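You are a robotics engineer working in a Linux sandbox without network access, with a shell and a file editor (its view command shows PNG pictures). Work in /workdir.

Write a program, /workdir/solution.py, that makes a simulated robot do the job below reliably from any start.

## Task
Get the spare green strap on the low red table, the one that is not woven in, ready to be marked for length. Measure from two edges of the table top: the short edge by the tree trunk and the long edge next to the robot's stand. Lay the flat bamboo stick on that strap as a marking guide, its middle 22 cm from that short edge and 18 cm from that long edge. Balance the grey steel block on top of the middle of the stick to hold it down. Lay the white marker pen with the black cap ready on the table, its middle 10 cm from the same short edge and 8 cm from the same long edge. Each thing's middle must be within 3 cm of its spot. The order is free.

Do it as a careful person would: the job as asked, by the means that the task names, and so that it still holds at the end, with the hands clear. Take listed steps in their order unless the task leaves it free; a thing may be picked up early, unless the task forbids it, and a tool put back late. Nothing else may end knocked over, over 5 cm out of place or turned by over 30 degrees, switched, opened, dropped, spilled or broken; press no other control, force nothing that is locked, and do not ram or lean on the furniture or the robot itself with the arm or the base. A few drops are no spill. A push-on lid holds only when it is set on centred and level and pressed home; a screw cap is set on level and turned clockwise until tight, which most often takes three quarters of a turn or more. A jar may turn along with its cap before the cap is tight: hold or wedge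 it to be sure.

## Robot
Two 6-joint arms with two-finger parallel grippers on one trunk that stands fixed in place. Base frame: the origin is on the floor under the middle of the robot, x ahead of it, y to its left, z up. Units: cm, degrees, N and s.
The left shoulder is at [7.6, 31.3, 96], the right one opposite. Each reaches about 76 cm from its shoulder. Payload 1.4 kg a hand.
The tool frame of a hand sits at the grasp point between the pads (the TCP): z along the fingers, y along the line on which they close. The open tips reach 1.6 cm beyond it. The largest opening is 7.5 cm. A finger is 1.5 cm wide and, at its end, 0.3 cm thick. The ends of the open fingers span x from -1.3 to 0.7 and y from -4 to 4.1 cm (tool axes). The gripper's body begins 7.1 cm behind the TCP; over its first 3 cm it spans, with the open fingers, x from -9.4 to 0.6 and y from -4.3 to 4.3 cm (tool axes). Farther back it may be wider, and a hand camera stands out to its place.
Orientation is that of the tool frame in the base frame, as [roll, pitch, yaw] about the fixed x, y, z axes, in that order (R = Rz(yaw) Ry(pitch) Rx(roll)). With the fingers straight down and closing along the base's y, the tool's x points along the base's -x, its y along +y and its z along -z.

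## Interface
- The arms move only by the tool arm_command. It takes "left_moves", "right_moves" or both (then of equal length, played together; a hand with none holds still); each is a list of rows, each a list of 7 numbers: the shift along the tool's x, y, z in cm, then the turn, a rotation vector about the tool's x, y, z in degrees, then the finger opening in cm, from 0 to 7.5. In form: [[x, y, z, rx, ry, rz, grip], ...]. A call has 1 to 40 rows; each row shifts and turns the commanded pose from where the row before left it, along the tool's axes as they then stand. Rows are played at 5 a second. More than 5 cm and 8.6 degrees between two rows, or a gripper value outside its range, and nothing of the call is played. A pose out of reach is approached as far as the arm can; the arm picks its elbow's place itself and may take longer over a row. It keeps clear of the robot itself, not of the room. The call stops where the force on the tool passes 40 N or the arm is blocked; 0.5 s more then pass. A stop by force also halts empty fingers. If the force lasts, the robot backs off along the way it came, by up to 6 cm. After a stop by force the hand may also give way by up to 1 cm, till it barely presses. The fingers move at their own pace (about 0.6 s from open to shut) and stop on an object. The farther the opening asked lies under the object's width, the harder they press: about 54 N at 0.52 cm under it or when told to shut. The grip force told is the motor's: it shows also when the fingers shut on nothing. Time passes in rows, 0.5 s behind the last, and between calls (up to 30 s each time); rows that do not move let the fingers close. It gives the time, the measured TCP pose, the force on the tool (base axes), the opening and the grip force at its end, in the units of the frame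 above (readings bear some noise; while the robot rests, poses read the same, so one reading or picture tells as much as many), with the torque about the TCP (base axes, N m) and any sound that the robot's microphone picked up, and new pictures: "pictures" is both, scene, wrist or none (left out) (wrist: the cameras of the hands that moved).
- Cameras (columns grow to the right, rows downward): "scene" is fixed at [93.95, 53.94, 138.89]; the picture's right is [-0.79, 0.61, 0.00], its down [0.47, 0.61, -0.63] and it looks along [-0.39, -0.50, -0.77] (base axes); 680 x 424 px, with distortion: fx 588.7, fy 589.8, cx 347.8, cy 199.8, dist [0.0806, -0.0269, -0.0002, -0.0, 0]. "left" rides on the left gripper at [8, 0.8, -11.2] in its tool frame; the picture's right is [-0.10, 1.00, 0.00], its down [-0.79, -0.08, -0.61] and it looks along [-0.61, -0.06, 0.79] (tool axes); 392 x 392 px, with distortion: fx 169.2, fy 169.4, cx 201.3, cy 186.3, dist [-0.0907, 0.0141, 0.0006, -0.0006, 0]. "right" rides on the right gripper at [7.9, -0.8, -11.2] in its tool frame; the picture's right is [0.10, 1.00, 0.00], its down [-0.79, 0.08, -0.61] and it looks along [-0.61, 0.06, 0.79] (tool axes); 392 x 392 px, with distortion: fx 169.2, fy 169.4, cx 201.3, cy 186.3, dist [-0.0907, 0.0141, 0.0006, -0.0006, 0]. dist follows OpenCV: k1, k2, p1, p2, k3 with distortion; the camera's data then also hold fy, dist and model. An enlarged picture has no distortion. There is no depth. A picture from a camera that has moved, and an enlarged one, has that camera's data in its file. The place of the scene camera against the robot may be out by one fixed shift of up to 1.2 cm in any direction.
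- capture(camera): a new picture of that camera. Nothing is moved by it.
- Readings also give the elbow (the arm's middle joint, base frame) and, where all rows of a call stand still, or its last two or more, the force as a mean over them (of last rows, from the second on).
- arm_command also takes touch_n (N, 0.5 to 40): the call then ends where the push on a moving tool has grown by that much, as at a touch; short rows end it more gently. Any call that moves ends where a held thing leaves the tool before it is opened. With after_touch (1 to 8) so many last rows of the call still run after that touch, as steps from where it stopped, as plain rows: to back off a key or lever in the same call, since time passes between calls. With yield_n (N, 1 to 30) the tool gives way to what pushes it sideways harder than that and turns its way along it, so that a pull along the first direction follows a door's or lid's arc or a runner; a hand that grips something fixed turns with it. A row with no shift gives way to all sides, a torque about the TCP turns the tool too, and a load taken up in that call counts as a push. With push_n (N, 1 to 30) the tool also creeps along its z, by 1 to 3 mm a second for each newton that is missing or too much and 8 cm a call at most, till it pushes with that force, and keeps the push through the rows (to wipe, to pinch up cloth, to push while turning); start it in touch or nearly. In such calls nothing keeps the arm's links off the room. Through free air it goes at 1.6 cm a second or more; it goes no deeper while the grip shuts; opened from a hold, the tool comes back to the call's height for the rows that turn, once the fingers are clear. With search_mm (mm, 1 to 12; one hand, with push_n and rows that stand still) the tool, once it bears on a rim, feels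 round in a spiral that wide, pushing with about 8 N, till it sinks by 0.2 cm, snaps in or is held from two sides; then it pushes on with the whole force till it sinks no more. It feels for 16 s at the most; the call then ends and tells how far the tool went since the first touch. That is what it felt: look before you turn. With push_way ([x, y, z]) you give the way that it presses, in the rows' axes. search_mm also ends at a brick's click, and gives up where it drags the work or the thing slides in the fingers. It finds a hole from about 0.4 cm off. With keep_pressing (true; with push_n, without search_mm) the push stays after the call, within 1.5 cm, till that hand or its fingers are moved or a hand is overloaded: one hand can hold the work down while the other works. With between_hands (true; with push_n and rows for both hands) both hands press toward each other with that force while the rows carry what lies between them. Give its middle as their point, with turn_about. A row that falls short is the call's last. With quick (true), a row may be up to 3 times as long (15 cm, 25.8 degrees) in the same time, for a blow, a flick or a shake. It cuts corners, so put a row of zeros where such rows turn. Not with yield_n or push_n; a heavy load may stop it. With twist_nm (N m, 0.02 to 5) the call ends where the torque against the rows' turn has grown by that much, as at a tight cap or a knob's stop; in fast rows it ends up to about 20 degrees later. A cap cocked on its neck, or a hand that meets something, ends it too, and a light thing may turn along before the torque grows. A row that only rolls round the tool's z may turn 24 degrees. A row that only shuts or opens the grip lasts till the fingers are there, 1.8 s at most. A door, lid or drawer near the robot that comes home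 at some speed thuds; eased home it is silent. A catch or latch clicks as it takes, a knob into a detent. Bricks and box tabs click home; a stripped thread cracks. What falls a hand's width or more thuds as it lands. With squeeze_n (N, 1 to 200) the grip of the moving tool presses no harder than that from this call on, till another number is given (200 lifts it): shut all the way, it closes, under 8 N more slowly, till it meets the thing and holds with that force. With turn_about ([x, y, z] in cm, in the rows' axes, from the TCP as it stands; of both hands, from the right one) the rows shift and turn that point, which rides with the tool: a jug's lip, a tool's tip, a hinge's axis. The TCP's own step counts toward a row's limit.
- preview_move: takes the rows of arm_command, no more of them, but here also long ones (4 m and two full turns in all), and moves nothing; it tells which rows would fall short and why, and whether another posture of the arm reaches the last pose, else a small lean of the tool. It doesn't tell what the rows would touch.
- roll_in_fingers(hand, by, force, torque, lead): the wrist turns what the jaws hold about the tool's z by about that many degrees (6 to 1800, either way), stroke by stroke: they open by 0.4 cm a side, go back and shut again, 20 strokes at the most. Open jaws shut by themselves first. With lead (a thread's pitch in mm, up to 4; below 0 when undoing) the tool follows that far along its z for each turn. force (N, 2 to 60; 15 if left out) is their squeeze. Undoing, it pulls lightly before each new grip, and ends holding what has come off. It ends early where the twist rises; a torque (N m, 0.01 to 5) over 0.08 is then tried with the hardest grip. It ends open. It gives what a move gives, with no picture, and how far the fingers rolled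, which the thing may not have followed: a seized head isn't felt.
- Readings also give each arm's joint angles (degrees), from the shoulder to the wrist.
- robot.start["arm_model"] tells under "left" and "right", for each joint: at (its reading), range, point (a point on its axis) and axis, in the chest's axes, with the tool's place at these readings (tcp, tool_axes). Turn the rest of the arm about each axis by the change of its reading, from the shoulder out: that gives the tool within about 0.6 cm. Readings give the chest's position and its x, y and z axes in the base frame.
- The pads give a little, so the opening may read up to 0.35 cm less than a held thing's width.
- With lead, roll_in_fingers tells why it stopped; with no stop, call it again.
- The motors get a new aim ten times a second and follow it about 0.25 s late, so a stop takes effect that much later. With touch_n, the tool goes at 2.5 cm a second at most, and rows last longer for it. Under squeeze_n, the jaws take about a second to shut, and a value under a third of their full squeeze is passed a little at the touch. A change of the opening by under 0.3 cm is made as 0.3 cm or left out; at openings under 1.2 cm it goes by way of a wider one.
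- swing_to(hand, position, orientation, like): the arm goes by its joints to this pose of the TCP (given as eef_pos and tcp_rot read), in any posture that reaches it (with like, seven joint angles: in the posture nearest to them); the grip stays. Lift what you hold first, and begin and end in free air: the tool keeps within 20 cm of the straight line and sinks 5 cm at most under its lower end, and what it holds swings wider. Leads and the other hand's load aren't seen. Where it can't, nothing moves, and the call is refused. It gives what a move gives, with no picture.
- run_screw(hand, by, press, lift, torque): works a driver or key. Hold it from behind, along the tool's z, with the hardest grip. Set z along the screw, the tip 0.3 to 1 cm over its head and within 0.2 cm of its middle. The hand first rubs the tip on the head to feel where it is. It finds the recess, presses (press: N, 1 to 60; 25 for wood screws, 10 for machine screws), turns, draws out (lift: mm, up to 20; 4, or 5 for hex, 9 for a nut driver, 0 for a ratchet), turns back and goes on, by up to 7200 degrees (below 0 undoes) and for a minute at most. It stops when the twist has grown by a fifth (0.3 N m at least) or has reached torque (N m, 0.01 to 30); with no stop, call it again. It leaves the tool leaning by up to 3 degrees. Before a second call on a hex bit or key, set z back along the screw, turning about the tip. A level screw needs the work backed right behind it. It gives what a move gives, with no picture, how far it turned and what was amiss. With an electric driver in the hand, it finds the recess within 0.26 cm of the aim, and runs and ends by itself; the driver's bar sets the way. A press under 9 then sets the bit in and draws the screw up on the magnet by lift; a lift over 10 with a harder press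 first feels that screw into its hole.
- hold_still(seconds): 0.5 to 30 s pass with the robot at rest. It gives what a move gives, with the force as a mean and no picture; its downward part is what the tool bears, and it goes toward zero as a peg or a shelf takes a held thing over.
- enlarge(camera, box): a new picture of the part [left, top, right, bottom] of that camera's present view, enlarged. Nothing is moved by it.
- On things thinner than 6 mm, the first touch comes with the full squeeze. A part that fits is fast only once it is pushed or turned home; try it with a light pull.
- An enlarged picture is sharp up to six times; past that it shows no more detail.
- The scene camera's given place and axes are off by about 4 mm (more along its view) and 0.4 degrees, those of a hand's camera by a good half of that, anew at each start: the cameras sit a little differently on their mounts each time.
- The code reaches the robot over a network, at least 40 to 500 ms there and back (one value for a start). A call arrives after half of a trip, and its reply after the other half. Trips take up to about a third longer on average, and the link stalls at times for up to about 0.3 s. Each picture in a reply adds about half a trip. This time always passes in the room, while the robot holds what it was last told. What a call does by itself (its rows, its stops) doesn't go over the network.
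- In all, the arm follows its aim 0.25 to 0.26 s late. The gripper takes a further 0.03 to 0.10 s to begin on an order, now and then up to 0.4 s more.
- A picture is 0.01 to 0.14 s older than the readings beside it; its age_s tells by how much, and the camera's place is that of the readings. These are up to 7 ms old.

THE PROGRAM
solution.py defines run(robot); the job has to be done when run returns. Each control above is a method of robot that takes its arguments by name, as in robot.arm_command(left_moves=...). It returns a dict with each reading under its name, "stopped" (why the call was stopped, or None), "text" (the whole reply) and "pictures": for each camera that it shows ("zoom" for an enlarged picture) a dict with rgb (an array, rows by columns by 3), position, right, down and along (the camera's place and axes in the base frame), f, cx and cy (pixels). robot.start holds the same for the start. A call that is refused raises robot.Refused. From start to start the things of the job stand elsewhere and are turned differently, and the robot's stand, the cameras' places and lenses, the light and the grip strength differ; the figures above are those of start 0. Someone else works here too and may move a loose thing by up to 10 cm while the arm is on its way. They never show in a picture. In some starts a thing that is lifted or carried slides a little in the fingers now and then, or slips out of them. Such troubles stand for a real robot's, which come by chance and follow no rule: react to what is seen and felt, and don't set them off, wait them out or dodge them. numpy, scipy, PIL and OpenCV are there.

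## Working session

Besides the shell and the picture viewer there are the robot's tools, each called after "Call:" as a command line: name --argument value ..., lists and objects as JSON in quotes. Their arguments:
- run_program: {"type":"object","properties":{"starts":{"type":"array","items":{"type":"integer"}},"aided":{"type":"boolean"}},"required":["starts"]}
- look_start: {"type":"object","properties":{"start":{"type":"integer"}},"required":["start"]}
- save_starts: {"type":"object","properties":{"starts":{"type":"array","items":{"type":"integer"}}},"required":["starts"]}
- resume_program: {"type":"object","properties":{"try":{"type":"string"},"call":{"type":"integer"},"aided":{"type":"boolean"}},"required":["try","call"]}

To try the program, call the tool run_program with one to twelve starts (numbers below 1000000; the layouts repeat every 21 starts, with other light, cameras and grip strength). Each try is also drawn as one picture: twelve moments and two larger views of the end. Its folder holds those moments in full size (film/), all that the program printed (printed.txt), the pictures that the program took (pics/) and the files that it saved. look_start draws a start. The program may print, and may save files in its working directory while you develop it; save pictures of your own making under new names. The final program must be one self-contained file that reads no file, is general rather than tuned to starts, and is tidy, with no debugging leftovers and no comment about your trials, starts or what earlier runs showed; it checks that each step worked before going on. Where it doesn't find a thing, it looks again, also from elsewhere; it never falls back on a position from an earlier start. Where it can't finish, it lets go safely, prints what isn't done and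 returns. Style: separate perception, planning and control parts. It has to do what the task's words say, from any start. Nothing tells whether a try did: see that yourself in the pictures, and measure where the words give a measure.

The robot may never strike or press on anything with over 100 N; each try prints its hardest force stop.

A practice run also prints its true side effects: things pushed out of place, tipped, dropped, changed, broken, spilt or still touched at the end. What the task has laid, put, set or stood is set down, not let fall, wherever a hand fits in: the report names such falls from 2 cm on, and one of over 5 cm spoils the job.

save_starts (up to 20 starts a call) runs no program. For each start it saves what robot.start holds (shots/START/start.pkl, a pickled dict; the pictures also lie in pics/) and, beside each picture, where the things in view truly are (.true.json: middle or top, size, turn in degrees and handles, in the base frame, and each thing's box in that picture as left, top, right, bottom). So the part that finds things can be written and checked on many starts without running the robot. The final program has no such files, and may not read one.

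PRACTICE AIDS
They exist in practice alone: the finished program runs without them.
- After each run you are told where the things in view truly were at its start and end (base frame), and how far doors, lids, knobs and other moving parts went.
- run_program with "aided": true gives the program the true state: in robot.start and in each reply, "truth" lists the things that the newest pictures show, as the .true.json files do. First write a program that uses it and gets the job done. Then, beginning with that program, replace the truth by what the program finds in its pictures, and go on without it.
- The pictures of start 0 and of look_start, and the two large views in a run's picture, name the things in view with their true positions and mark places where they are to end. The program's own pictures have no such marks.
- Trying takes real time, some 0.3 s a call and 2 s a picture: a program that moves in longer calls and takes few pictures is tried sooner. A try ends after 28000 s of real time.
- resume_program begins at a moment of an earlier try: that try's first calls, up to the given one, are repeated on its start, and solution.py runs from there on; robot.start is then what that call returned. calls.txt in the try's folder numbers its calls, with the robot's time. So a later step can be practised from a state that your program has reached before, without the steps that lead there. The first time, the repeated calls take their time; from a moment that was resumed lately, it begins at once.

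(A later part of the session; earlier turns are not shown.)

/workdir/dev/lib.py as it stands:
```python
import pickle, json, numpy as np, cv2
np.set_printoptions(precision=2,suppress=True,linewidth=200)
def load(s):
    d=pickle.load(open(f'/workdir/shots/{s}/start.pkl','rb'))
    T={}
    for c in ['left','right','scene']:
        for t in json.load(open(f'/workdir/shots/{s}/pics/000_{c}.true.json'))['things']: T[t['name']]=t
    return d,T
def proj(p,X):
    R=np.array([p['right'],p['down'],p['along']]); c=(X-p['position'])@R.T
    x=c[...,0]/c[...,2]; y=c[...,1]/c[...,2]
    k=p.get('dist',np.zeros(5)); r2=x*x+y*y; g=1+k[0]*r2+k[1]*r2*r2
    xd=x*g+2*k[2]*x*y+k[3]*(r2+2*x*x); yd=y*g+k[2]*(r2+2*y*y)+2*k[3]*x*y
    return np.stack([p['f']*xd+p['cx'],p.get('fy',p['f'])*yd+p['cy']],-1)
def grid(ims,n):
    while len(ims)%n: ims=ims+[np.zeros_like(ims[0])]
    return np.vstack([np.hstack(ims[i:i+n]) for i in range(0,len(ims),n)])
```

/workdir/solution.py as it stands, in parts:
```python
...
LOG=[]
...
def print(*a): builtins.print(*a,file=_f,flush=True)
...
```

View /workdir/dev/w.png

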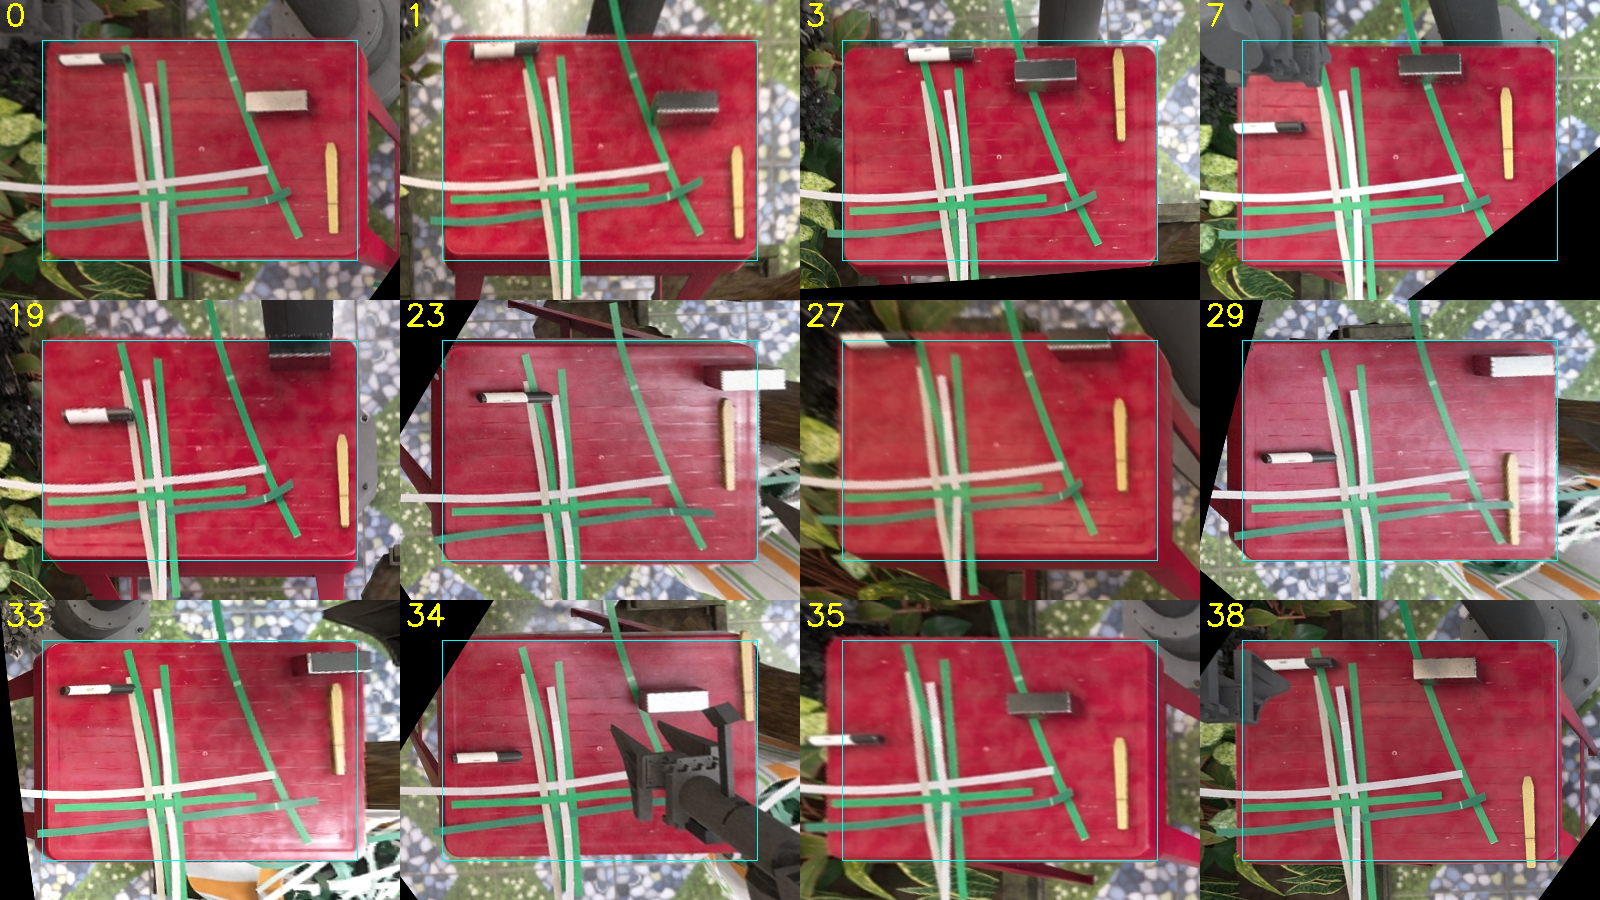

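```bash
cd /workdir/dev; cat > col.py <<'E'
from lib import *
def classes(rgb):
    f=cv2.GaussianBlur(rgb.astype(np.float32),(0,0),0.7)
    r,g,b=f[...,0],f[...,1],f[...,2]
    red=(r-g-np.maximum(g-b,0)*1.5)/(r+g+20)
    green=(g-r)/(r+g+20)
    yel=(np.minimum(r,g)-b)/(r+g+20)
    return red,green,yel
ims=[]
for s,c in [(23,'scene'),(33,'scene'),(27,'scene'),(7,'right'),(13,'left')]:
    d,T=load(s); rgb=d['pictures'][c]['rgb']
    red,green,yel=classes(rgb)
    row=[rgb[:,:,::-1]]+[cv2.applyColorMap(np.clip(x*k*255,0,255).astype(np.uint8),cv2.COLORMAP_TURBO) for x,k in((red,1.25),(yel,3))]
    if c=='scene': row=[cv2.resize(x,(510,318)) for x in row]; ims.append(np.hstack(row))
    else:
        row=[cv2.resize(x,(255,255)) for x in row]
        if s==7: keep=row
        else: ims.append(np.hstack(keep+row))
cv2.imwrite('w.png',np.vstack(ims))
E
python3 col.py
```

```text
(no output)
```

View /workdir/dev/w.png

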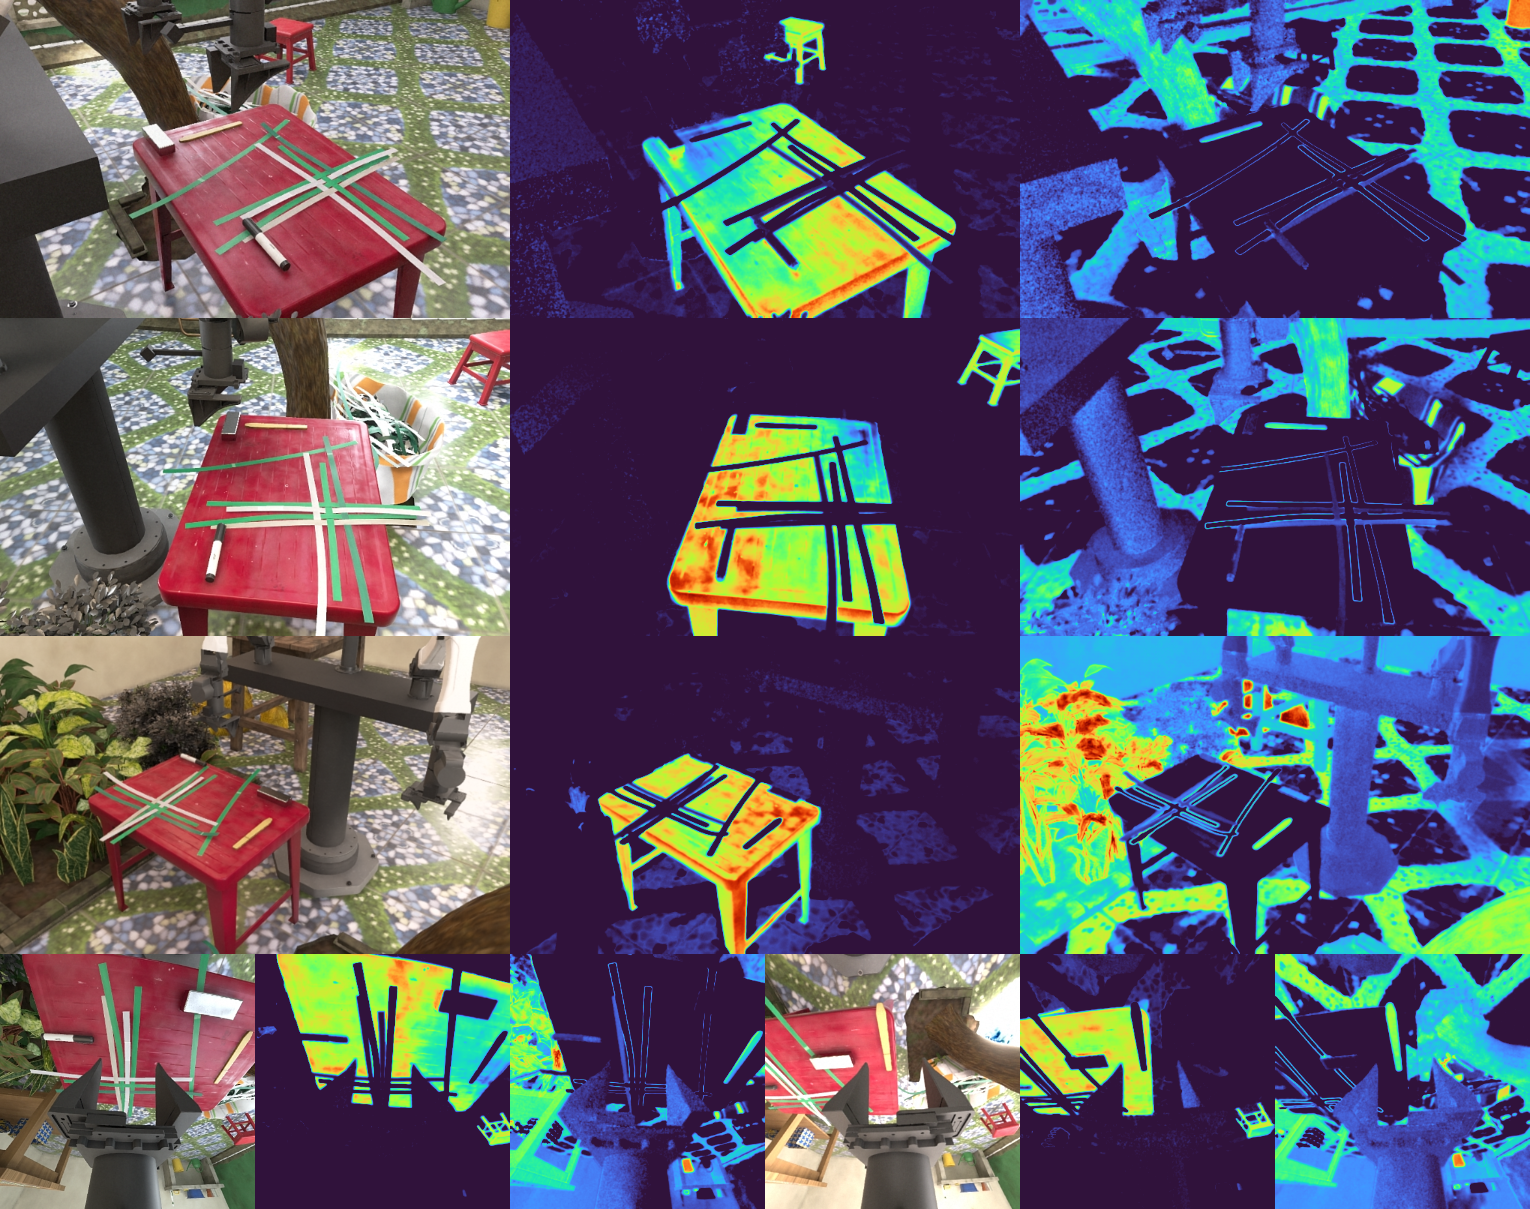

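```bash
cd /workdir/dev; cat > p1_head.py <<'E'
"""Lay the bamboo stick on the spare strap, balance the steel block on it, lay the pen ready.

Lengths are in cm, angles in degrees.  Nearly everything is worked out in the table's frame:
its origin is the middle of the top, x leads across it away from the robot's stand, y along it
toward the tree trunk (the left end, seen from the stand), z up.
"""
from dataclasses import dataclass, replace

import cv2
import numpy as np
from scipy import ndimage
from scipy.spatial.transform import Rotation

HANDS = ("left", "right")
TOP = np.array([44.0, 63.0])        # the table top, across and along
CORNER_RADIUS = 3.3
SKIRT_DEPTH = 4.6
SIZE = {"stick": (18.0, 2.2, 0.7), "block": (12.0, 4.0, 2.5), "pen": (13.5, 1.8, 1.8)}


def spot(from_short_edge, from_long_edge):
    return np.array([from_long_edge - TOP[0] / 2, TOP[1] / 2 - from_short_edge])


STICK_SPOT = spot(22.0, 18.0)
PEN_SPOT = spot(10.0, 8.0)


# ------------------------------------------------------------------ geometry

def pose(rotation=np.eye(3), position=(0.0, 0.0, 0.0)):
    matrix = np.eye(4)
    matrix[:3, :3], matrix[:3, 3] = rotation, position
    return matrix


def turn(vector):
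    return Rotation.from_rotvec(vector, degrees=True).as_matrix()


def turn_vector(rotation):
    return Rotation.from_matrix(rotation).as_rotvec(degrees=True)


def apply(matrix, points):
    return np.asarray(points, float) @ matrix[:3, :3].T + matrix[:3, 3]


def nudged(matrix, change, pivot=None):
    """The pose shifted by change[:3] and turned by change[3:] about the pivot (its own origin)."""
    pivot = matrix[:3, 3] if pivot is None else pivot
    rotation = turn(change[3:])
    return pose(rotation, pivot - rotation @ pivot + change[:3]) @ matrix


def difference(target, origin):
    """The change that nudges origin into target."""
    return np.r_[target[:3, 3] - origin[:3, 3], turn_vector(target[:3, :3] @ origin[:3, :3].T)]


def direction(yaw):
    return np.array([np.cos(np.radians(yaw)), np.sin(np.radians(yaw))])


def bearing(vector):
    return np.degrees(np.arctan2(vector[1], vector[0]))


def wrap(angle, period=360.0):
    return (angle + period / 2) % period - period / 2


def at_height(xy, z):
    xy = np.asarray(xy, float)
    return np.concatenate([xy, np.broadcast_to(z, xy.shape[:-1])[..., None]], axis=-1)


def box_corners(xs, ys, zs):
    return np.array([[x, y, z] for x in xs for y in ys for z in zs], float)


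def inside_table(xy):
    """How far points lie inside the edges of the table top."""
    return np.min(TOP / 2 - np.abs(np.asarray(xy)[..., :2]), axis=-1)


@dataclass(frozen=True)
class Thing:
    """A thing that lies flat.  Its yaw leads to the stick's point or the pen's cap."""
    name: str
    xy: np.ndarray
    yaw: float
    foot: float = 0.0

    @property
    def frame(self):
        return pose(turn([0, 0, self.yaw]), [*self.xy, self.foot])

    @property
    def top(self):
        return self.foot + SIZE[self.name][2]

    def corners(self, margin=0.0):
        length, width, height = SIZE[self.name]
        sides = np.array([-1.0, 1.0])
        return apply(self.frame, box_corners(sides * (length / 2 + margin), sides * (width / 2 + margin), (0, height)))

    def local(self, xy):
        """Points as (along, across) from the thing's middle."""
        along = direction(self.yaw)
        return (np.asarray(xy)[..., :2] - self.xy) @ np.array([along, [-along[1], along[0]]]).T

    def distance(self, xy):
        """How far points lie outside the thing's footprint (below 0 inside)."""
        beyond = np.abs(self.local(xy)) - np.array(SIZE[self.name][:2]) / 2
        return np.linalg.norm(np.maximum(beyond, 0), axis=-1) + np.minimum(beyond.max(axis=-1), 0)

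    def rim(self):
        length, width, _ = SIZE[self.name]
        points = [[x, y, 0] for x in np.linspace(-length / 2, length / 2, 13) for y in (-width / 2, 0, width / 2)]
        return apply(self.frame, points)[:, :2]

    def gap(self, other):
        return min(self.distance(other.rim()).min(), other.distance(self.rim()).min())

E
cat > p2_view.py <<'E'

# ------------------------------------------------------------------ perception

def ramp(value, low, high):
    return np.clip((value - low) / (high - low), 0, 1)


def colour_classes(rgb):
    """For each pixel, how much it looks like the red top, a green strap, bamboo, white or black."""
    image = cv2.GaussianBlur(rgb.astype(np.float32), (0, 0), 0.6)
    r, g, b = cv2.split(image)
    level = r + g + 20
    redness = (r - g - 1.5 * np.maximum(g - b, 0)) / level
    nearby = cv2.blur(cv2.dilate(cv2.blur(redness, (3, 3)), np.ones((11, 11), np.uint8)), (11, 11))
    red = ramp(redness / np.maximum(nearby, 0.25), 0.2, 0.7)
    green = ramp((g - r) / level, 0.05, 0.16)
    yellow = ramp((np.minimum(r, g) - b) / level, 0.07, 0.15) * ramp(r - g, -8, 4) * (1 - red)
    grey = np.clip(1 - red - green - yellow, 0, 1)
    table_level = np.median(r[redness > 0.25]) if np.any(redness > 0.25) else 150.0
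    light = g / table_level
    return {"red": red, "green": green, "yellow": yellow, "grey": grey,
            "white": grey * ramp(light, 0.45, 0.8), "black": ramp(r / table_level, 0.7, 0.45) * (1 - green) * ramp(redness, 0.4, 0.2)}


def sample(image, pixels):
    return ndimage.map_coordinates(image, [pixels[..., 1], pixels[..., 0]], order=1, mode="nearest")


class View:
    """A picture with its camera's pose, its colour classes and the part that nothing hides."""

    def __init__(self, picture):
        self.rgb = picture["rgb"]
        self.focal = np.array([picture["f"], picture.get("fy", picture["f"])])
        self.centre = np.array([picture["cx"], picture["cy"]])
        self.lens = np.array(picture.get("dist", np.zeros(5)), float)
        self.pose = camera_pose(picture)
        self.colour = colour_classes(self.rgb)
        self.clear = np.zeros(self.rgb.shape[:2], np.uint8)
        self.clear[2:-2, 2:-2] = 1

    @property
    def eye(self):
        return self.pose[:3, 3]

    def project(self, points, camera=None):
        camera = self.pose if camera is None else camera
        local = (points - camera[:3, 3]) @ camera[:3, :3]
        flat = local[..., :2] / np.maximum(local[..., 2:], 1e-3)
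        flat = flat / np.maximum(np.linalg.norm(flat, axis=-1, keepdims=True) / 2.5, 1)
        x, y = flat[..., 0], flat[..., 1]
        k1, k2, p1, p2, k3 = self.lens
        r2 = x * x + y * y
        gain = 1 + r2 * (k1 + r2 * (k2 + r2 * k3))
        bent = np.stack([x * gain + 2 * p1 * x * y + p2 * (r2 + 2 * x * x),
                         y * gain + 2 * p2 * x * y + p1 * (r2 + 2 * y * y)], axis=-1)
        return bent * self.focal + self.centre

    def cast(self, pixels, z):
        """Where the rays through these pixels meet the level z."""
        bent = ((np.asarray(pixels, float) - self.centre) / self.focal).reshape(-1, 1, 2)
        flat = cv2.undistortPoints(bent, np.eye(3), self.lens).reshape(-1, 2)
        rays = at_height(flat, 1.0) @ self.pose[:3, :3].T
        return self.eye + rays * ((z - self.eye[2]) / np.minimum(rays[:, 2:], -1e-3))

    def shows(self, pixels):
        rows = np.clip(np.rint(pixels[..., 1]).astype(int), 0, self.clear.shape[0] - 1)
        columns = np.clip(np.rint(pixels[..., 0]).astype(int), 0, self.clear.shape[1] - 1)
        return self.clear[rows, columns] > 0

    def outline(self, corners):
        """The mask of a convex body."""
        mask = np.zeros_like(self.clear)
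        pairs = corners[:, None, None] + (corners[None, :, None] - corners[:, None, None]) * np.linspace(0, 1, 5)[:, None]
        points = pairs.reshape(-1, 3)
        points = points[(points - self.eye) @ self.pose[:3, 2] > 0.5]
        if len(points) > 2:
            cv2.fillConvexPoly(mask, cv2.convexHull(np.rint(self.project(points)).astype(np.int32)), 1)
        return mask

    def hide(self, corners, margin=3):
        self.clear[cv2.dilate(self.outline(corners), np.ones((2 * margin + 1,) * 2, np.uint8)) > 0] = 0


def camera_pose(picture):
    axes = np.array([picture["right"], picture["down"], picture["along"]], float).T
    return pose(Rotation.from_matrix(axes).as_matrix(), picture["position"])


@dataclass
class Edges:
    """Points on edges, each with the edge's run and the way from its inner to its outer side."""
    points: np.ndarray
    run: np.ndarray
    outward: np.ndarray

    def __add__(self, other):
        return Edges(*(np.vstack(pair) for pair in zip(vars(self).values(), vars(other).values())))

    def __getitem__(self, which):
        return Edges(*(part[which] for part in vars(self).values()))

    def moved(self, matrix):
        return Edges(apply(matrix, self.points), self.run @ matrix[:3, :3].T, self.outward @ matrix[:3, :3].T)

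    @staticmethod
    def level(points, outward):
        outward = at_height(outward, 0.0)
        return Edges(np.asarray(points, float), np.cross([0, 0, 1.0], outward), outward)


def find_edges(view, field, edges, camera, reach):
    """Look across each expected edge, by up to reach cm, for where the field falls outward.

    Gives the pixels found, the edges' normals in the picture, the pixels per cm and the trust in each."""
    pixels = view.project(edges.points, camera)
    run = view.project(edges.points + 0.1 * edges.run, camera) - pixels
    normal = run[:, ::-1] * [1, -1] / (np.linalg.norm(run, axis=1, keepdims=True) + 1e-9)
    scale = 10 * np.sum((view.project(edges.points + 0.1 * edges.outward, camera) - pixels) * normal, axis=1)
    normal, scale = normal * np.sign(scale)[:, None], np.abs(scale)
    span = np.clip(reach * scale, 1.5, 30)
    share = np.linspace(-1, 1, 25)
    line = pixels[:, None] + (span[:, None] * share)[..., None] * normal[:, None]
    step = normal[:, None] * np.clip(0.12 * scale, 1.2, 3)[:, None, None]
    fall = (sample(field, line - step) - sample(field, line + step)) * view.shows(line - step) * view.shows(line + step)
    best = np.argmax(fall * (1 - 0.4 * share ** 2), axis=1)
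    strength = fall[np.arange(len(best)), best]
    apart = np.abs(share - share[best][:, None]) * span[:, None]
    weight = np.maximum(fall - 0.6 * strength[:, None], 0) * (apart < 2.5 * np.linalg.norm(step, axis=-1)) + 1e-9
    offset = span * (weight @ share) / weight.sum(axis=1)
    trust = ramp(strength, 0.2, 0.5) * view.shows(pixels) * (scale > 0.7)
    return pixels + offset[:, None] * normal, normal, scale, trust


def fit_edges(view, field, model, start, spread, reaches, slack=0.1):
    """Fit model(x) -> (edges, camera pose) to a picture, x being drawn to 0 within spread.

    Gives x and the share of the edges in view that were found where the model has them."""
    x = np.array(start, float)
    for reach in reaches:
        edges, camera = model(x)
        found, normal, scale, trust = find_edges(view, field, edges, camera, reach)
        noise = np.hypot(0.5, max(slack, 0.3 * reach) * scale)

        def misfit(values):
            moved, moved_camera = model(values)
            return np.sum((view.project(moved.points, moved_camera) - found) * normal, axis=1) / noise

        error = misfit(x)
        slope = np.stack([(misfit(x + 0.01 * unit) - error) / 0.01 for unit in np.eye(len(x))], axis=1)
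        change = np.zeros(len(x))
        for _ in range(5):
            weight = 0.25 * trust / (1 + (error + slope @ change) ** 2 / 2) ** 2
            change = -np.linalg.solve(slope.T * weight @ slope + np.diag(spread ** -2.0),
                                      slope.T @ (weight * error) + x / spread ** 2)
        x = x + change
    in_view = view.shows(view.project(edges.points, camera)) & (scale > 0.7)
    matched = trust * (np.abs(error + slope @ change) < 2)
    return x, matched.sum() / max(in_view.sum(), 12)


def search(score, spread, rounds=6, count=300):
    """The x near 0 with the best score, by a cloud of trials that shrinks round the best ones."""
    random = np.random.default_rng(0)
    best = np.zeros((1, len(spread)))
    for stage in range(rounds):
        parents = best[random.integers(len(best), size=count * (3 if stage == 0 else 1))]
        trials = np.vstack([best, parents + random.normal(size=parents.shape) * spread * 0.62 ** stage])
        best = trials[np.argsort([-score(x) for x in trials])[:max(24 - 4 * stage, 4)]]
    return best[0]


def table_edges(eye):
    """The table's outline as seen from a point: the top's far edges, the skirt's foot on the near sides."""
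    half = TOP / 2 - CORNER_RADIUS
    core, outward = [], []
    for quarter in range(4):
        out, ahead = direction(90 * quarter), direction(90 * quarter + 90)
        reach = np.abs(ahead) @ half
        for along in np.linspace(-reach, reach, int(reach * 1.5)):
            core.append(out * half + ahead * along)
            outward.append(out)
        for angle in (18, 36, 54, 72):
            core.append((out + ahead) * half)
            outward.append(direction(90 * quarter + angle))
    core, outward = np.array(core), np.array(outward)
    facing = np.sum((eye[:2] - core) * outward, axis=1) > CORNER_RADIUS
    radius = np.where(facing, CORNER_RADIUS + FLARE, CORNER_RADIUS - INSET)
    return Edges.level(at_height(core + outward * radius[:, None], np.where(facing, -SKIRT_DEPTH, -BEVEL)), outward)

FLARE,INSET,BEVEL=0.0,0.2,0.3


def edge_contrast(view, red, edges, camera, step):
    inner = view.project(edges.points - step * edges.outward, camera)
    outer = view.project(edges.points + step * edges.outward, camera)
    seen = view.shows(inner) & view.shows(outer)
    return np.sum((sample(red, inner) - sample(red, outer)) * seen) / (seen.sum() + 0.15 * len(seen))


def find_table(picture):
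    """The table's frame in the base frame, from a picture of the scene camera, and how well it fits."""
    view = View(picture)
    red = view.colour["red"]
    solid = cv2.morphologyEx((red > 0.5).astype(np.uint8), cv2.MORPH_CLOSE, np.ones((19, 19), np.uint8))
    solid = cv2.morphologyEx(solid, cv2.MORPH_OPEN, cv2.getStructuringElement(cv2.MORPH_ELLIPSE, (41, 41)))
    count, labels, stats, _ = cv2.connectedComponentsWithStats(solid)
    if count < 2:
        return None, 0.0
    pixels = np.argwhere(labels == 1 + np.argmax(stats[1:, cv2.CC_STAT_AREA]))[::15, ::-1]
    corners = cv2.boxPoints(cv2.minAreaRect(view.cast(pixels, 0.0)[:, :2].astype(np.float32)))
    short, long = sorted([corners[1] - corners[0], corners[2] - corners[1]], key=np.linalg.norm)
    shrink = np.sqrt(np.prod(TOP + 2) / (np.linalg.norm(short) * np.linalg.norm(long)))
    middle = view.eye + shrink * (at_height(corners.mean(axis=0), 0.0) - view.eye)
    guess = pose(turn([0, 0, bearing(middle) + wrap(bearing(short) - bearing(middle), 180)]), middle)
    ray = (middle - view.eye) / np.linalg.norm(middle - view.eye)

    def frame(x):
        return nudged(guess, np.r_[np.r_[x[:2], 0] + x[2] * ray, 0, 0, x[3]])

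    def model(x):
        return edges, np.linalg.inv(frame(x)) @ view.pose

    edges = table_edges(apply(np.linalg.inv(guess), view.eye))
    soft = cv2.GaussianBlur(red, (0, 0), 2)
    x = search(lambda x: sum(edge_contrast(view, soft, *model(x), step) for step in (1.0, 3.0)), np.array([3, 3, 6, 5.0]))
    edges = table_edges(model(x)[1][:3, 3])
    x, quality = fit_edges(view, red, model, x, np.full(4, 30.0), (1.5, 1.0, 0.7, 0.5))
    return frame(x), quality

E
cat p1_head.py p2_view.py > sol.py
cat > t_table.py <<'E'
from lib import *; import sol, time
E=[]
for s in range(40):
    d,T=load(s); t0=time.time()
    F,q=sol.find_table(d['pictures']['scene']); t=T['red table top']
    e=F[:3,3]-t['top']; ray=np.array(t['top'])-d['pictures']['scene']['position']; ray/=np.linalg.norm(ray)
    E.append([*e,e@ray,sol.bearing(F[:2,0])-(t['yaw']-90),q])
    print(s,np.array(E[-1]),round(time.time()-t0,1))
print(np.mean(E,0),np.std(E,0))
E
python3 t_table.py
```

```text
0 [-1.1   0.16 -0.23  0.46  0.01  0.84] 1.1
1 [-0.49  0.01  0.59 -0.02 -0.01  0.85] 1.0
2 [ 0.12 -0.32 -0.5   0.27  0.03  0.77] 1.0
3 [ -2.61  14.43 -11.72  10.42 -89.29   0.67] 1.1
4 [-0.96 -0.48  0.43  0.48  0.46  0.71] 1.1
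5 [-0.58 -0.86  1.35 -0.71  0.05  0.87] 1.1
6 [-1.3   0.07  0.25  0.63  0.53  0.76] 1.1
7 [ 1.69 -0.56  1.21 -1.57 -0.15  0.62] 1.1
8 [-1.35 -1.49  0.47  0.97  0.03  0.67] 1.1
9 [-0.64  0.05  0.86 -0.14  0.36  0.87] 1.1
10 [-0.28 -0.18  0.62 -0.31  0.34  0.87] 1.0
11 [-1.43 -0.53  0.28  0.65  0.05  0.87] 1.1
12 [-0.5  -0.78  1.17 -0.81  0.3   0.74] 1.1
13 [ 0.89  0.87  2.16 -2.33  0.1   0.84] 1.0
14 [-0.1  -0.76  0.34 -0.27  0.11  0.84] 1.0
15 [ 0.17 -0.07  1.33 -1.25 -0.05  0.82] 0.9
16 [-0.05 -0.44 -0.63  0.34  0.01  0.83] 1.0
17 [ 0.06 -0.08  1.27 -0.81 -0.1   0.76] 1.0
18 [-1.81  0.71  0.15  0.86 -0.32  0.81] 0.9
19 [ 0.58  0.05  1.23 -1.24  0.    0.8 ] 0.9
20 [-0.28  0.05  0.76 -0.4   0.26  0.77] 0.9
21 [-1.47  0.42  1.1   0.17  0.32  0.87] 0.9
22 [ 0.97  0.01  0.2  -0.79  0.26  0.87] 0.9
23 [1.13 0.4  0.17 0.68 0.14 0.71] 0.9
24 [-1.26  1.43  0.97 -1.14 -1.09  0.52] 0.9
25 [-1.02  0.07 -0.19  0.76  0.62  0.77] 1.0
26 [-0.98 -0.86  0.13  0.58 -0.04  0.78] 1.0
27 [-0.65  0.44  1.16 -0.55 -0.17  0.64] 1.0
28 [-0.6   1.49  0.7   0.36 -0.2   0.81] 1.0
29 [0.34 0.14 0.13 0.13 0.32 0.83] 1.1
30 [-0.65 -0.26  0.97 -0.36  0.03  0.85] 1.0
31 [ 0.38 -0.47  1.24 -1.22  0.42  0.87] 1.0
32 [ 1.04  0.5   0.83 -1.23 -0.29  0.82] 1.0
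33 [0.43 0.66 0.71 0.04 0.11 0.84] 1.1
34 [ 0.12  1.07 -0.81  1.21  0.37  0.73] 1.1
35 [ 0.05 -0.55  2.   -0.9  -0.89  0.57] 1.0
36 [-0.6   0.15  0.55  0.1   0.28  0.81] 1.0
37 [ 0.55 -0.49  1.38 -1.4   0.75  0.81] 1.0
38 [ 0.38 -0.33  1.22 -0.86  0.25  0.81] 1.1
39 [-1.33 -1.66  0.38  0.76  0.38  0.82] 1.1
[-0.33  0.3   0.36  0.04 -2.14  0.78] [ 0.9   2.36  2.04  1.85 13.96  0.09]
```

```bash
cd /workdir/dev; cat > t_shape.py <<'E'
from lib import *; import sol, time
from scipy.optimize import least_squares
# joint fit of the outline's shape constants and each start's camera error
data=[]
for s in range(40):
    if s==3: continue
    d,T=load(s); t=T['red table top']
    v=sol.View(d['pictures']['scene']); F0=sol.pose(sol.turn([0,0,t['yaw']-90]),t['top'])
    F,q=sol.find_table(d['pictures']['scene'])
    cam0=np.linalg.inv(F0)@v.pose; cam=np.linalg.inv(F)@v.pose
    e=sol.table_edges(cam0[:3,3])
    found,n,sc,tr=sol.find_edges(v,v.colour['red'],e,cam,1.5)
    data.append((v,cam0,found,n,sc,tr))
def setp(p):
    sol.FLARE,sol.INSET,sol.BEVEL,sol.SKIRT_DEPTH=p
def res(x):
    setp(x[:4]); out=[]
    for i,(v,cam0,found,n,sc,tr) in enumerate(data):
        c=x[4+6*i:10+6*i]; cam=sol.nudged(cam0,c)
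        e=sol.table_edges(cam0[:3,3])
        out.append(np.sum((v.project(e.points,cam)-found)*n,1)*tr/0.7); out.append(c/[.5,.5,.5,.3,.3,.3]*0.7)
    return np.concatenate(out)
from scipy.sparse import lil_matrix
x0=np.r_[0,.2,.3,4.6,np.zeros(6*len(data))]
N=len(res(x0)); S=lil_matrix((N,len(x0))); S[:,:4]=1; k=0
for i,dd in enumerate(data): m=len(dd[2])+6; S[k:k+m,4+6*i:10+6*i]=1; k+=m
r=least_squares(res,x0,jac_sparsity=S,loss='soft_l1',max_nfev=40); r=least_squares(res,r.x,jac_sparsity=S,loss='cauchy',max_nfev=30)
print(r.x[:4], r.x[4:].reshape(-1,6).mean(0), r.x[4:].reshape(-1,6).std(0))
ims=[]
setp(r.x[:4])
for i in (0,3,22,23):
    v,cam0,found,n,sc,tr=data[i]; cam=sol.nudged(cam0,r.x[4+6*i:10+6*i]); im=cv2.resize(v.rgb[:,:,::-1],None,fx=2,fy=2)
    P=v.project(sol.table_edges(cam0[:3,3]).points,cam)
    for p in P: cv2.circle(im,tuple(np.rint(p*2+.5).astype(int)),1,(255,255,0),-1)
    c=np.rint(P.mean(0)*2).astype(int); x=np.clip(c[0]-400,0,560); y=np.clip(c[1]-280,0,288); ims.append(im[y:y+560,x:x+800])
cv2.imwrite('w.png',grid(ims,2))
E
python3 t_shape.py
```

```text
[-0.56  0.34 -0.64  3.92] [-0.02 -0.67 -0.04  0.32  0.01 -0.28] [0.94 0.8  0.87 0.35 0.5  0.3 ]
```

View /workdir/dev/w.png

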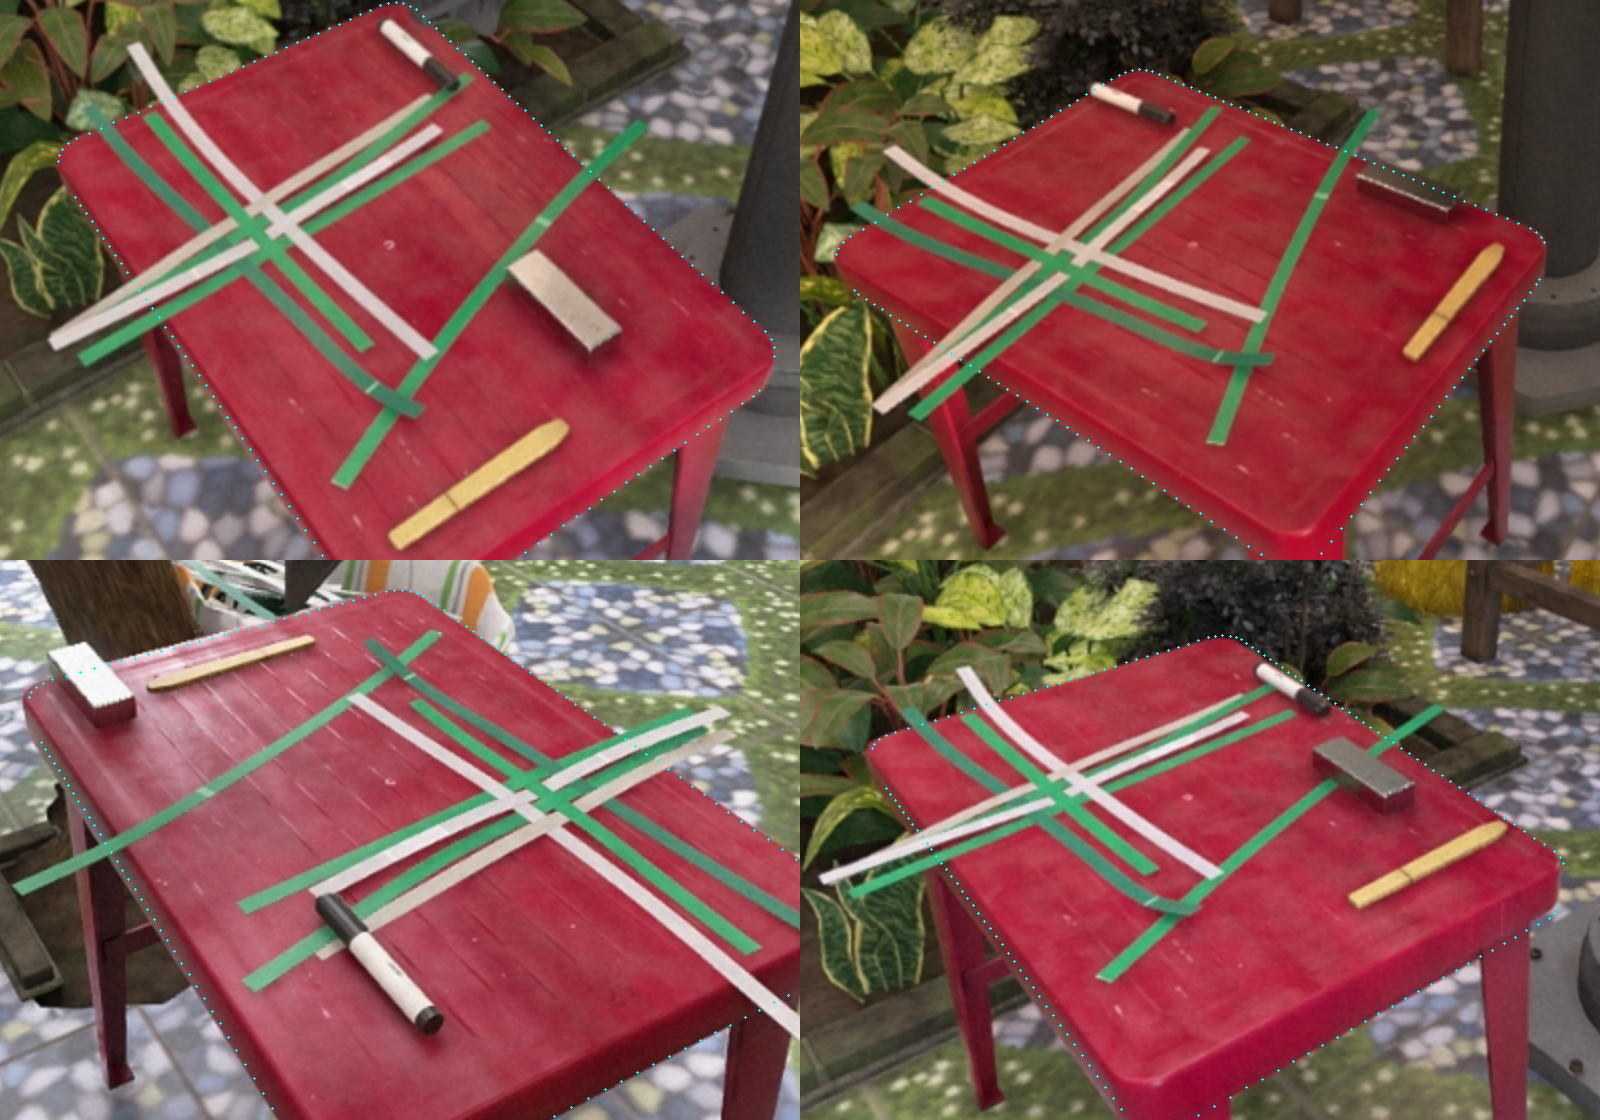

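```bash
cd /workdir/dev; python3 - <<'E'
s=open('p2_view.py').read()
s=s.replace('''    radius = np.where(facing, CORNER_RADIUS + FLARE, CORNER_RADIUS - INSET)
    return Edges.level(at_height(core + outward * radius[:, None], np.where(facing, -SKIRT_DEPTH, -BEVEL)), outward)

FLARE,INSET,BEVEL=0.0,0.2,0.3
''','''    return Edges.level(at_height(core + outward * CORNER_RADIUS, np.where(facing, -SKIRT_DEPTH, -0.2)), outward)
''')
i=s.index('def find_table')
s=s[:i]+'''def find_table(picture):
    """The table's frame in the base frame, from a picture of the scene camera, and how well it fits."""
    view = View(picture)
    red = view.colour["red"]
    solid = cv2.morphologyEx((red > 0.5).astype(np.uint8), cv2.MORPH_CLOSE, np.ones((19, 19), np.uint8))
    solid = cv2.morphologyEx(solid, cv2.MORPH_OPEN, cv2.getStructuringElement(cv2.MORPH_ELLIPSE, (41, 41)))
    count, labels, stats, _ = cv2.connectedComponentsWithStats(solid)
    if count < 2:
        return None, 0.0
    pixels = np.argwhere(labels == 1 + np.argmax(stats[1:, cv2.CC_STAT_AREA]))[::15, ::-1]
    shadow = cv2.convexHull(view.cast(pixels, 0.0)[:, :2].astype(np.float32))
    corners = cv2.boxPoints(cv2.minAreaRect(shadow))
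    middle = at_height(corners.mean(axis=0), 0.0)
    middle = view.eye + (middle - view.eye) * np.sqrt(np.prod(TOP + 1) / cv2.contourArea(shadow))
    ray = (middle - view.eye) / np.linalg.norm(middle - view.eye)
    side = bearing(middle) + wrap(bearing(corners[1] - corners[0]) - bearing(middle), 90)
    soft = cv2.GaussianBlur(red, (0, 0), 2)

    def frame(x):
        return pose(turn([0, 0, side + x[3]]), middle + np.r_[x[:2], 0] + x[2] * ray)

    def model(x):
        return edges, np.linalg.inv(frame(x)) @ view.pose

    def score(x):
        return sum(edge_contrast(view, soft, *model(x), step) for step in (1.0, 3.0))

    edges = table_edges(apply(np.linalg.inv(frame(np.zeros(4))), view.eye))
    x = search(score, np.array([3.0, 3.0, 6.0, 6.0]))
    edges = table_edges(model(x)[1][:3, 3])
    x, quality = fit_edges(view, red, model, x, np.full(4, 30.0), (1.5, 1.0, 0.7, 0.5), slack=0.2)
    return frame(x), quality

'''
open('p2_view.py','w').write(s)
E
sed -i 's/^SKIRT_DEPTH = 4.6/SKIRT_DEPTH = 4.5/' p1_head.py
cat p1_head.py p2_view.py > sol.py; python3 t_table.py | awk 'NR==4||NR==8||NR==25||NR>40'
cat > kin.py <<'E'
YAW_AXIS = {"left": np.array([6.0, 30.0]), "right": np.array([6.0, -30.0])}
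SHOULDER = np.array([2.0, 96.0])    # out from the yaw axis, and height
UPPER_ARM, FOREARM, WRIST_LINK = 26.4, 25.22, 7.4
WRIST_IN_TOOL = np.array([-4.4, 0.0, -16.63])


def tool_turn(heading, tilt, lean=0.0):
    """Fingers down, then tilted toward the heading about their closing line and leaned to its left."""
    return turn([0, 0, heading]) @ turn([lean, 0, 0]) @ turn([0, -tilt, 0]) @ np.diag([-1.0, 1.0, -1.0])


def posture(hand, tool):
    """For a tool pose in the base frame: the cm left till the arm is stretched, and the wrist's roll."""
    wrist = apply(tool, WRIST_IN_TOOL)
    out = wrist[:2] - YAW_AXIS[hand]
    axes = turn([0, 0, -bearing(out)]) @ tool[:3, :3]
    link = axes[[0, 2], 2] / np.linalg.norm(axes[[0, 2], 2])
    span = np.array([np.linalg.norm(out), wrist[2]]) - WRIST_LINK * link - SHOULDER
    hinge = np.array([-link[1], 0.0, link[0]])
    roll = np.degrees(np.arctan2(hinge @ axes[:, 1], -hinge @ axes[:, 0]))
    return UPPER_ARM + FOREARM - np.linalg.norm(span), roll

E
cat > exp1.py <<'E'
import pickle
def rows_between(A,B,g,step=3.5,turn_=7):
    rv=turn_vector(A[:3,:3].T@B[:3,:3]); d=B[:3,3]-A[:3,3]
    n=max(1,int(np.ceil(max(np.linalg.norm(d)/step,np.linalg.norm(rv)/turn_))))
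    rows=[];R=A[:3,:3]
    for i in range(n):
        rows.append([*(R.T@d/n),*(rv/n),g]); R=R@turn(rv/n)
    return [[float(x) for x in r] for r in rows]
def read(r,h): return pose(Rotation.from_euler('xyz',r[h+'_tcp_rot'],degrees=True).as_matrix(),r[h+'_eef_pos'])
def run(robot):
    st=robot.start; LOG=[('start',None,None,st)]
    aim={h:read(st,h) for h in HANDS}
    T={t['name']:t for t in st['truth']}
    tt=T['red table top']; F=pose(turn([0,0,tt['yaw']-90]),tt['top'])
    def go(tag,h,p,head,tilt,g=7.5,lean=0,**k):
        B=pose(tool_turn(head,tilt,lean),p)
        while posture(h,B)[0]<1:
            o=B[:2,3]-YAW_AXIS[h]; B[:2,3]-=0.5*o/np.linalg.norm(o)
        r=robot.arm_command(**{h+'_moves':rows_between(aim[h],B,g)},**k); aim[h]=B
        LOG.append((tag,h,B,r)); return r
    go('s','left',apply(F,[-15,19,23]),0,10,pictures='wrist')
    go('s','right',apply(F,[-15,-15,23]),0,10,pictures='both')
    go('s2','right',apply(F,[-10,-15,25]),0,-5,pictures='wrist')
    go('s2','left',apply(F,[-10,19,25]),0,-5,pictures='wrist')
    go('park','right',[30,-35,78],0,10)
    s=np.array(T['bamboo packing stick']['centre']); c=np.array(T['steel weight']['centre']); pen=np.array(T['marker pen']['centre'])
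    go('stick','left',[s[0]-5,s[1],62],0,30,pictures='wrist')
    go('stick','left',[s[0]-5,s[1],58],0,30,pictures='wrist')
    go('stick','left',[s[0]-5,s[1],55.5],0,30,g=5,pictures='wrist')
    go('stick','left',[s[0]-5,s[1],62],0,30,pictures='wrist')
    go('block','left',[c[0],c[1],62],-90,20,pictures='wrist')
    go('block','left',[c[0],c[1],58],-90,20,pictures='wrist')
    go('block','left',[c[0],c[1],64],-90,20)
    g=apply(F,[*STICK_SPOT,0])
    go('goal','left',[g[0],g[1],61],-30,30,pictures='wrist')
    go('park','left',[30,35,78],0,10)
    go('goal','right',[g[0],g[1],64],25,30,pictures='wrist')
    go('goal','right',[g[0],g[1],59],25,30,pictures='wrist')
    go('block','right',[c[0],c[1],62],90,20,pictures='wrist')
    go('pen','right',[pen[0],pen[1],64],0,10)
    go('pen','right',[pen[0],pen[1],60],-90,20,pictures='wrist')
    go('pen','right',[pen[0],pen[1],57],-90,20,g=4,pictures='wrist')
    go('pen','right',[pen[0],pen[1],64],0,10)
    go('pen','right',[pen[0],pen[1],59],90,20,pictures='wrist')
    go('park','right',[30,-35,78],0,10,pictures='both')
    pickle.dump(LOG,open('log.pkl','wb'))
E
cat p1_head.py p2_view.py kin.py exp1.py > ../solution.py
```

```text
3 [ 0.93 -0.22 -0.04 -0.57  0.21  0.81] 1.0
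7 [ 1.55 -0.62  0.74 -1.1  -0.31  0.64] 1.0
24 [-1.32  1.19  0.63 -0.75 -1.11  0.6 ] 0.9
[-0.41 -0.07  0.19  0.25  0.1   0.82] [0.85 0.69 0.61 0.76 0.35 0.08]
```

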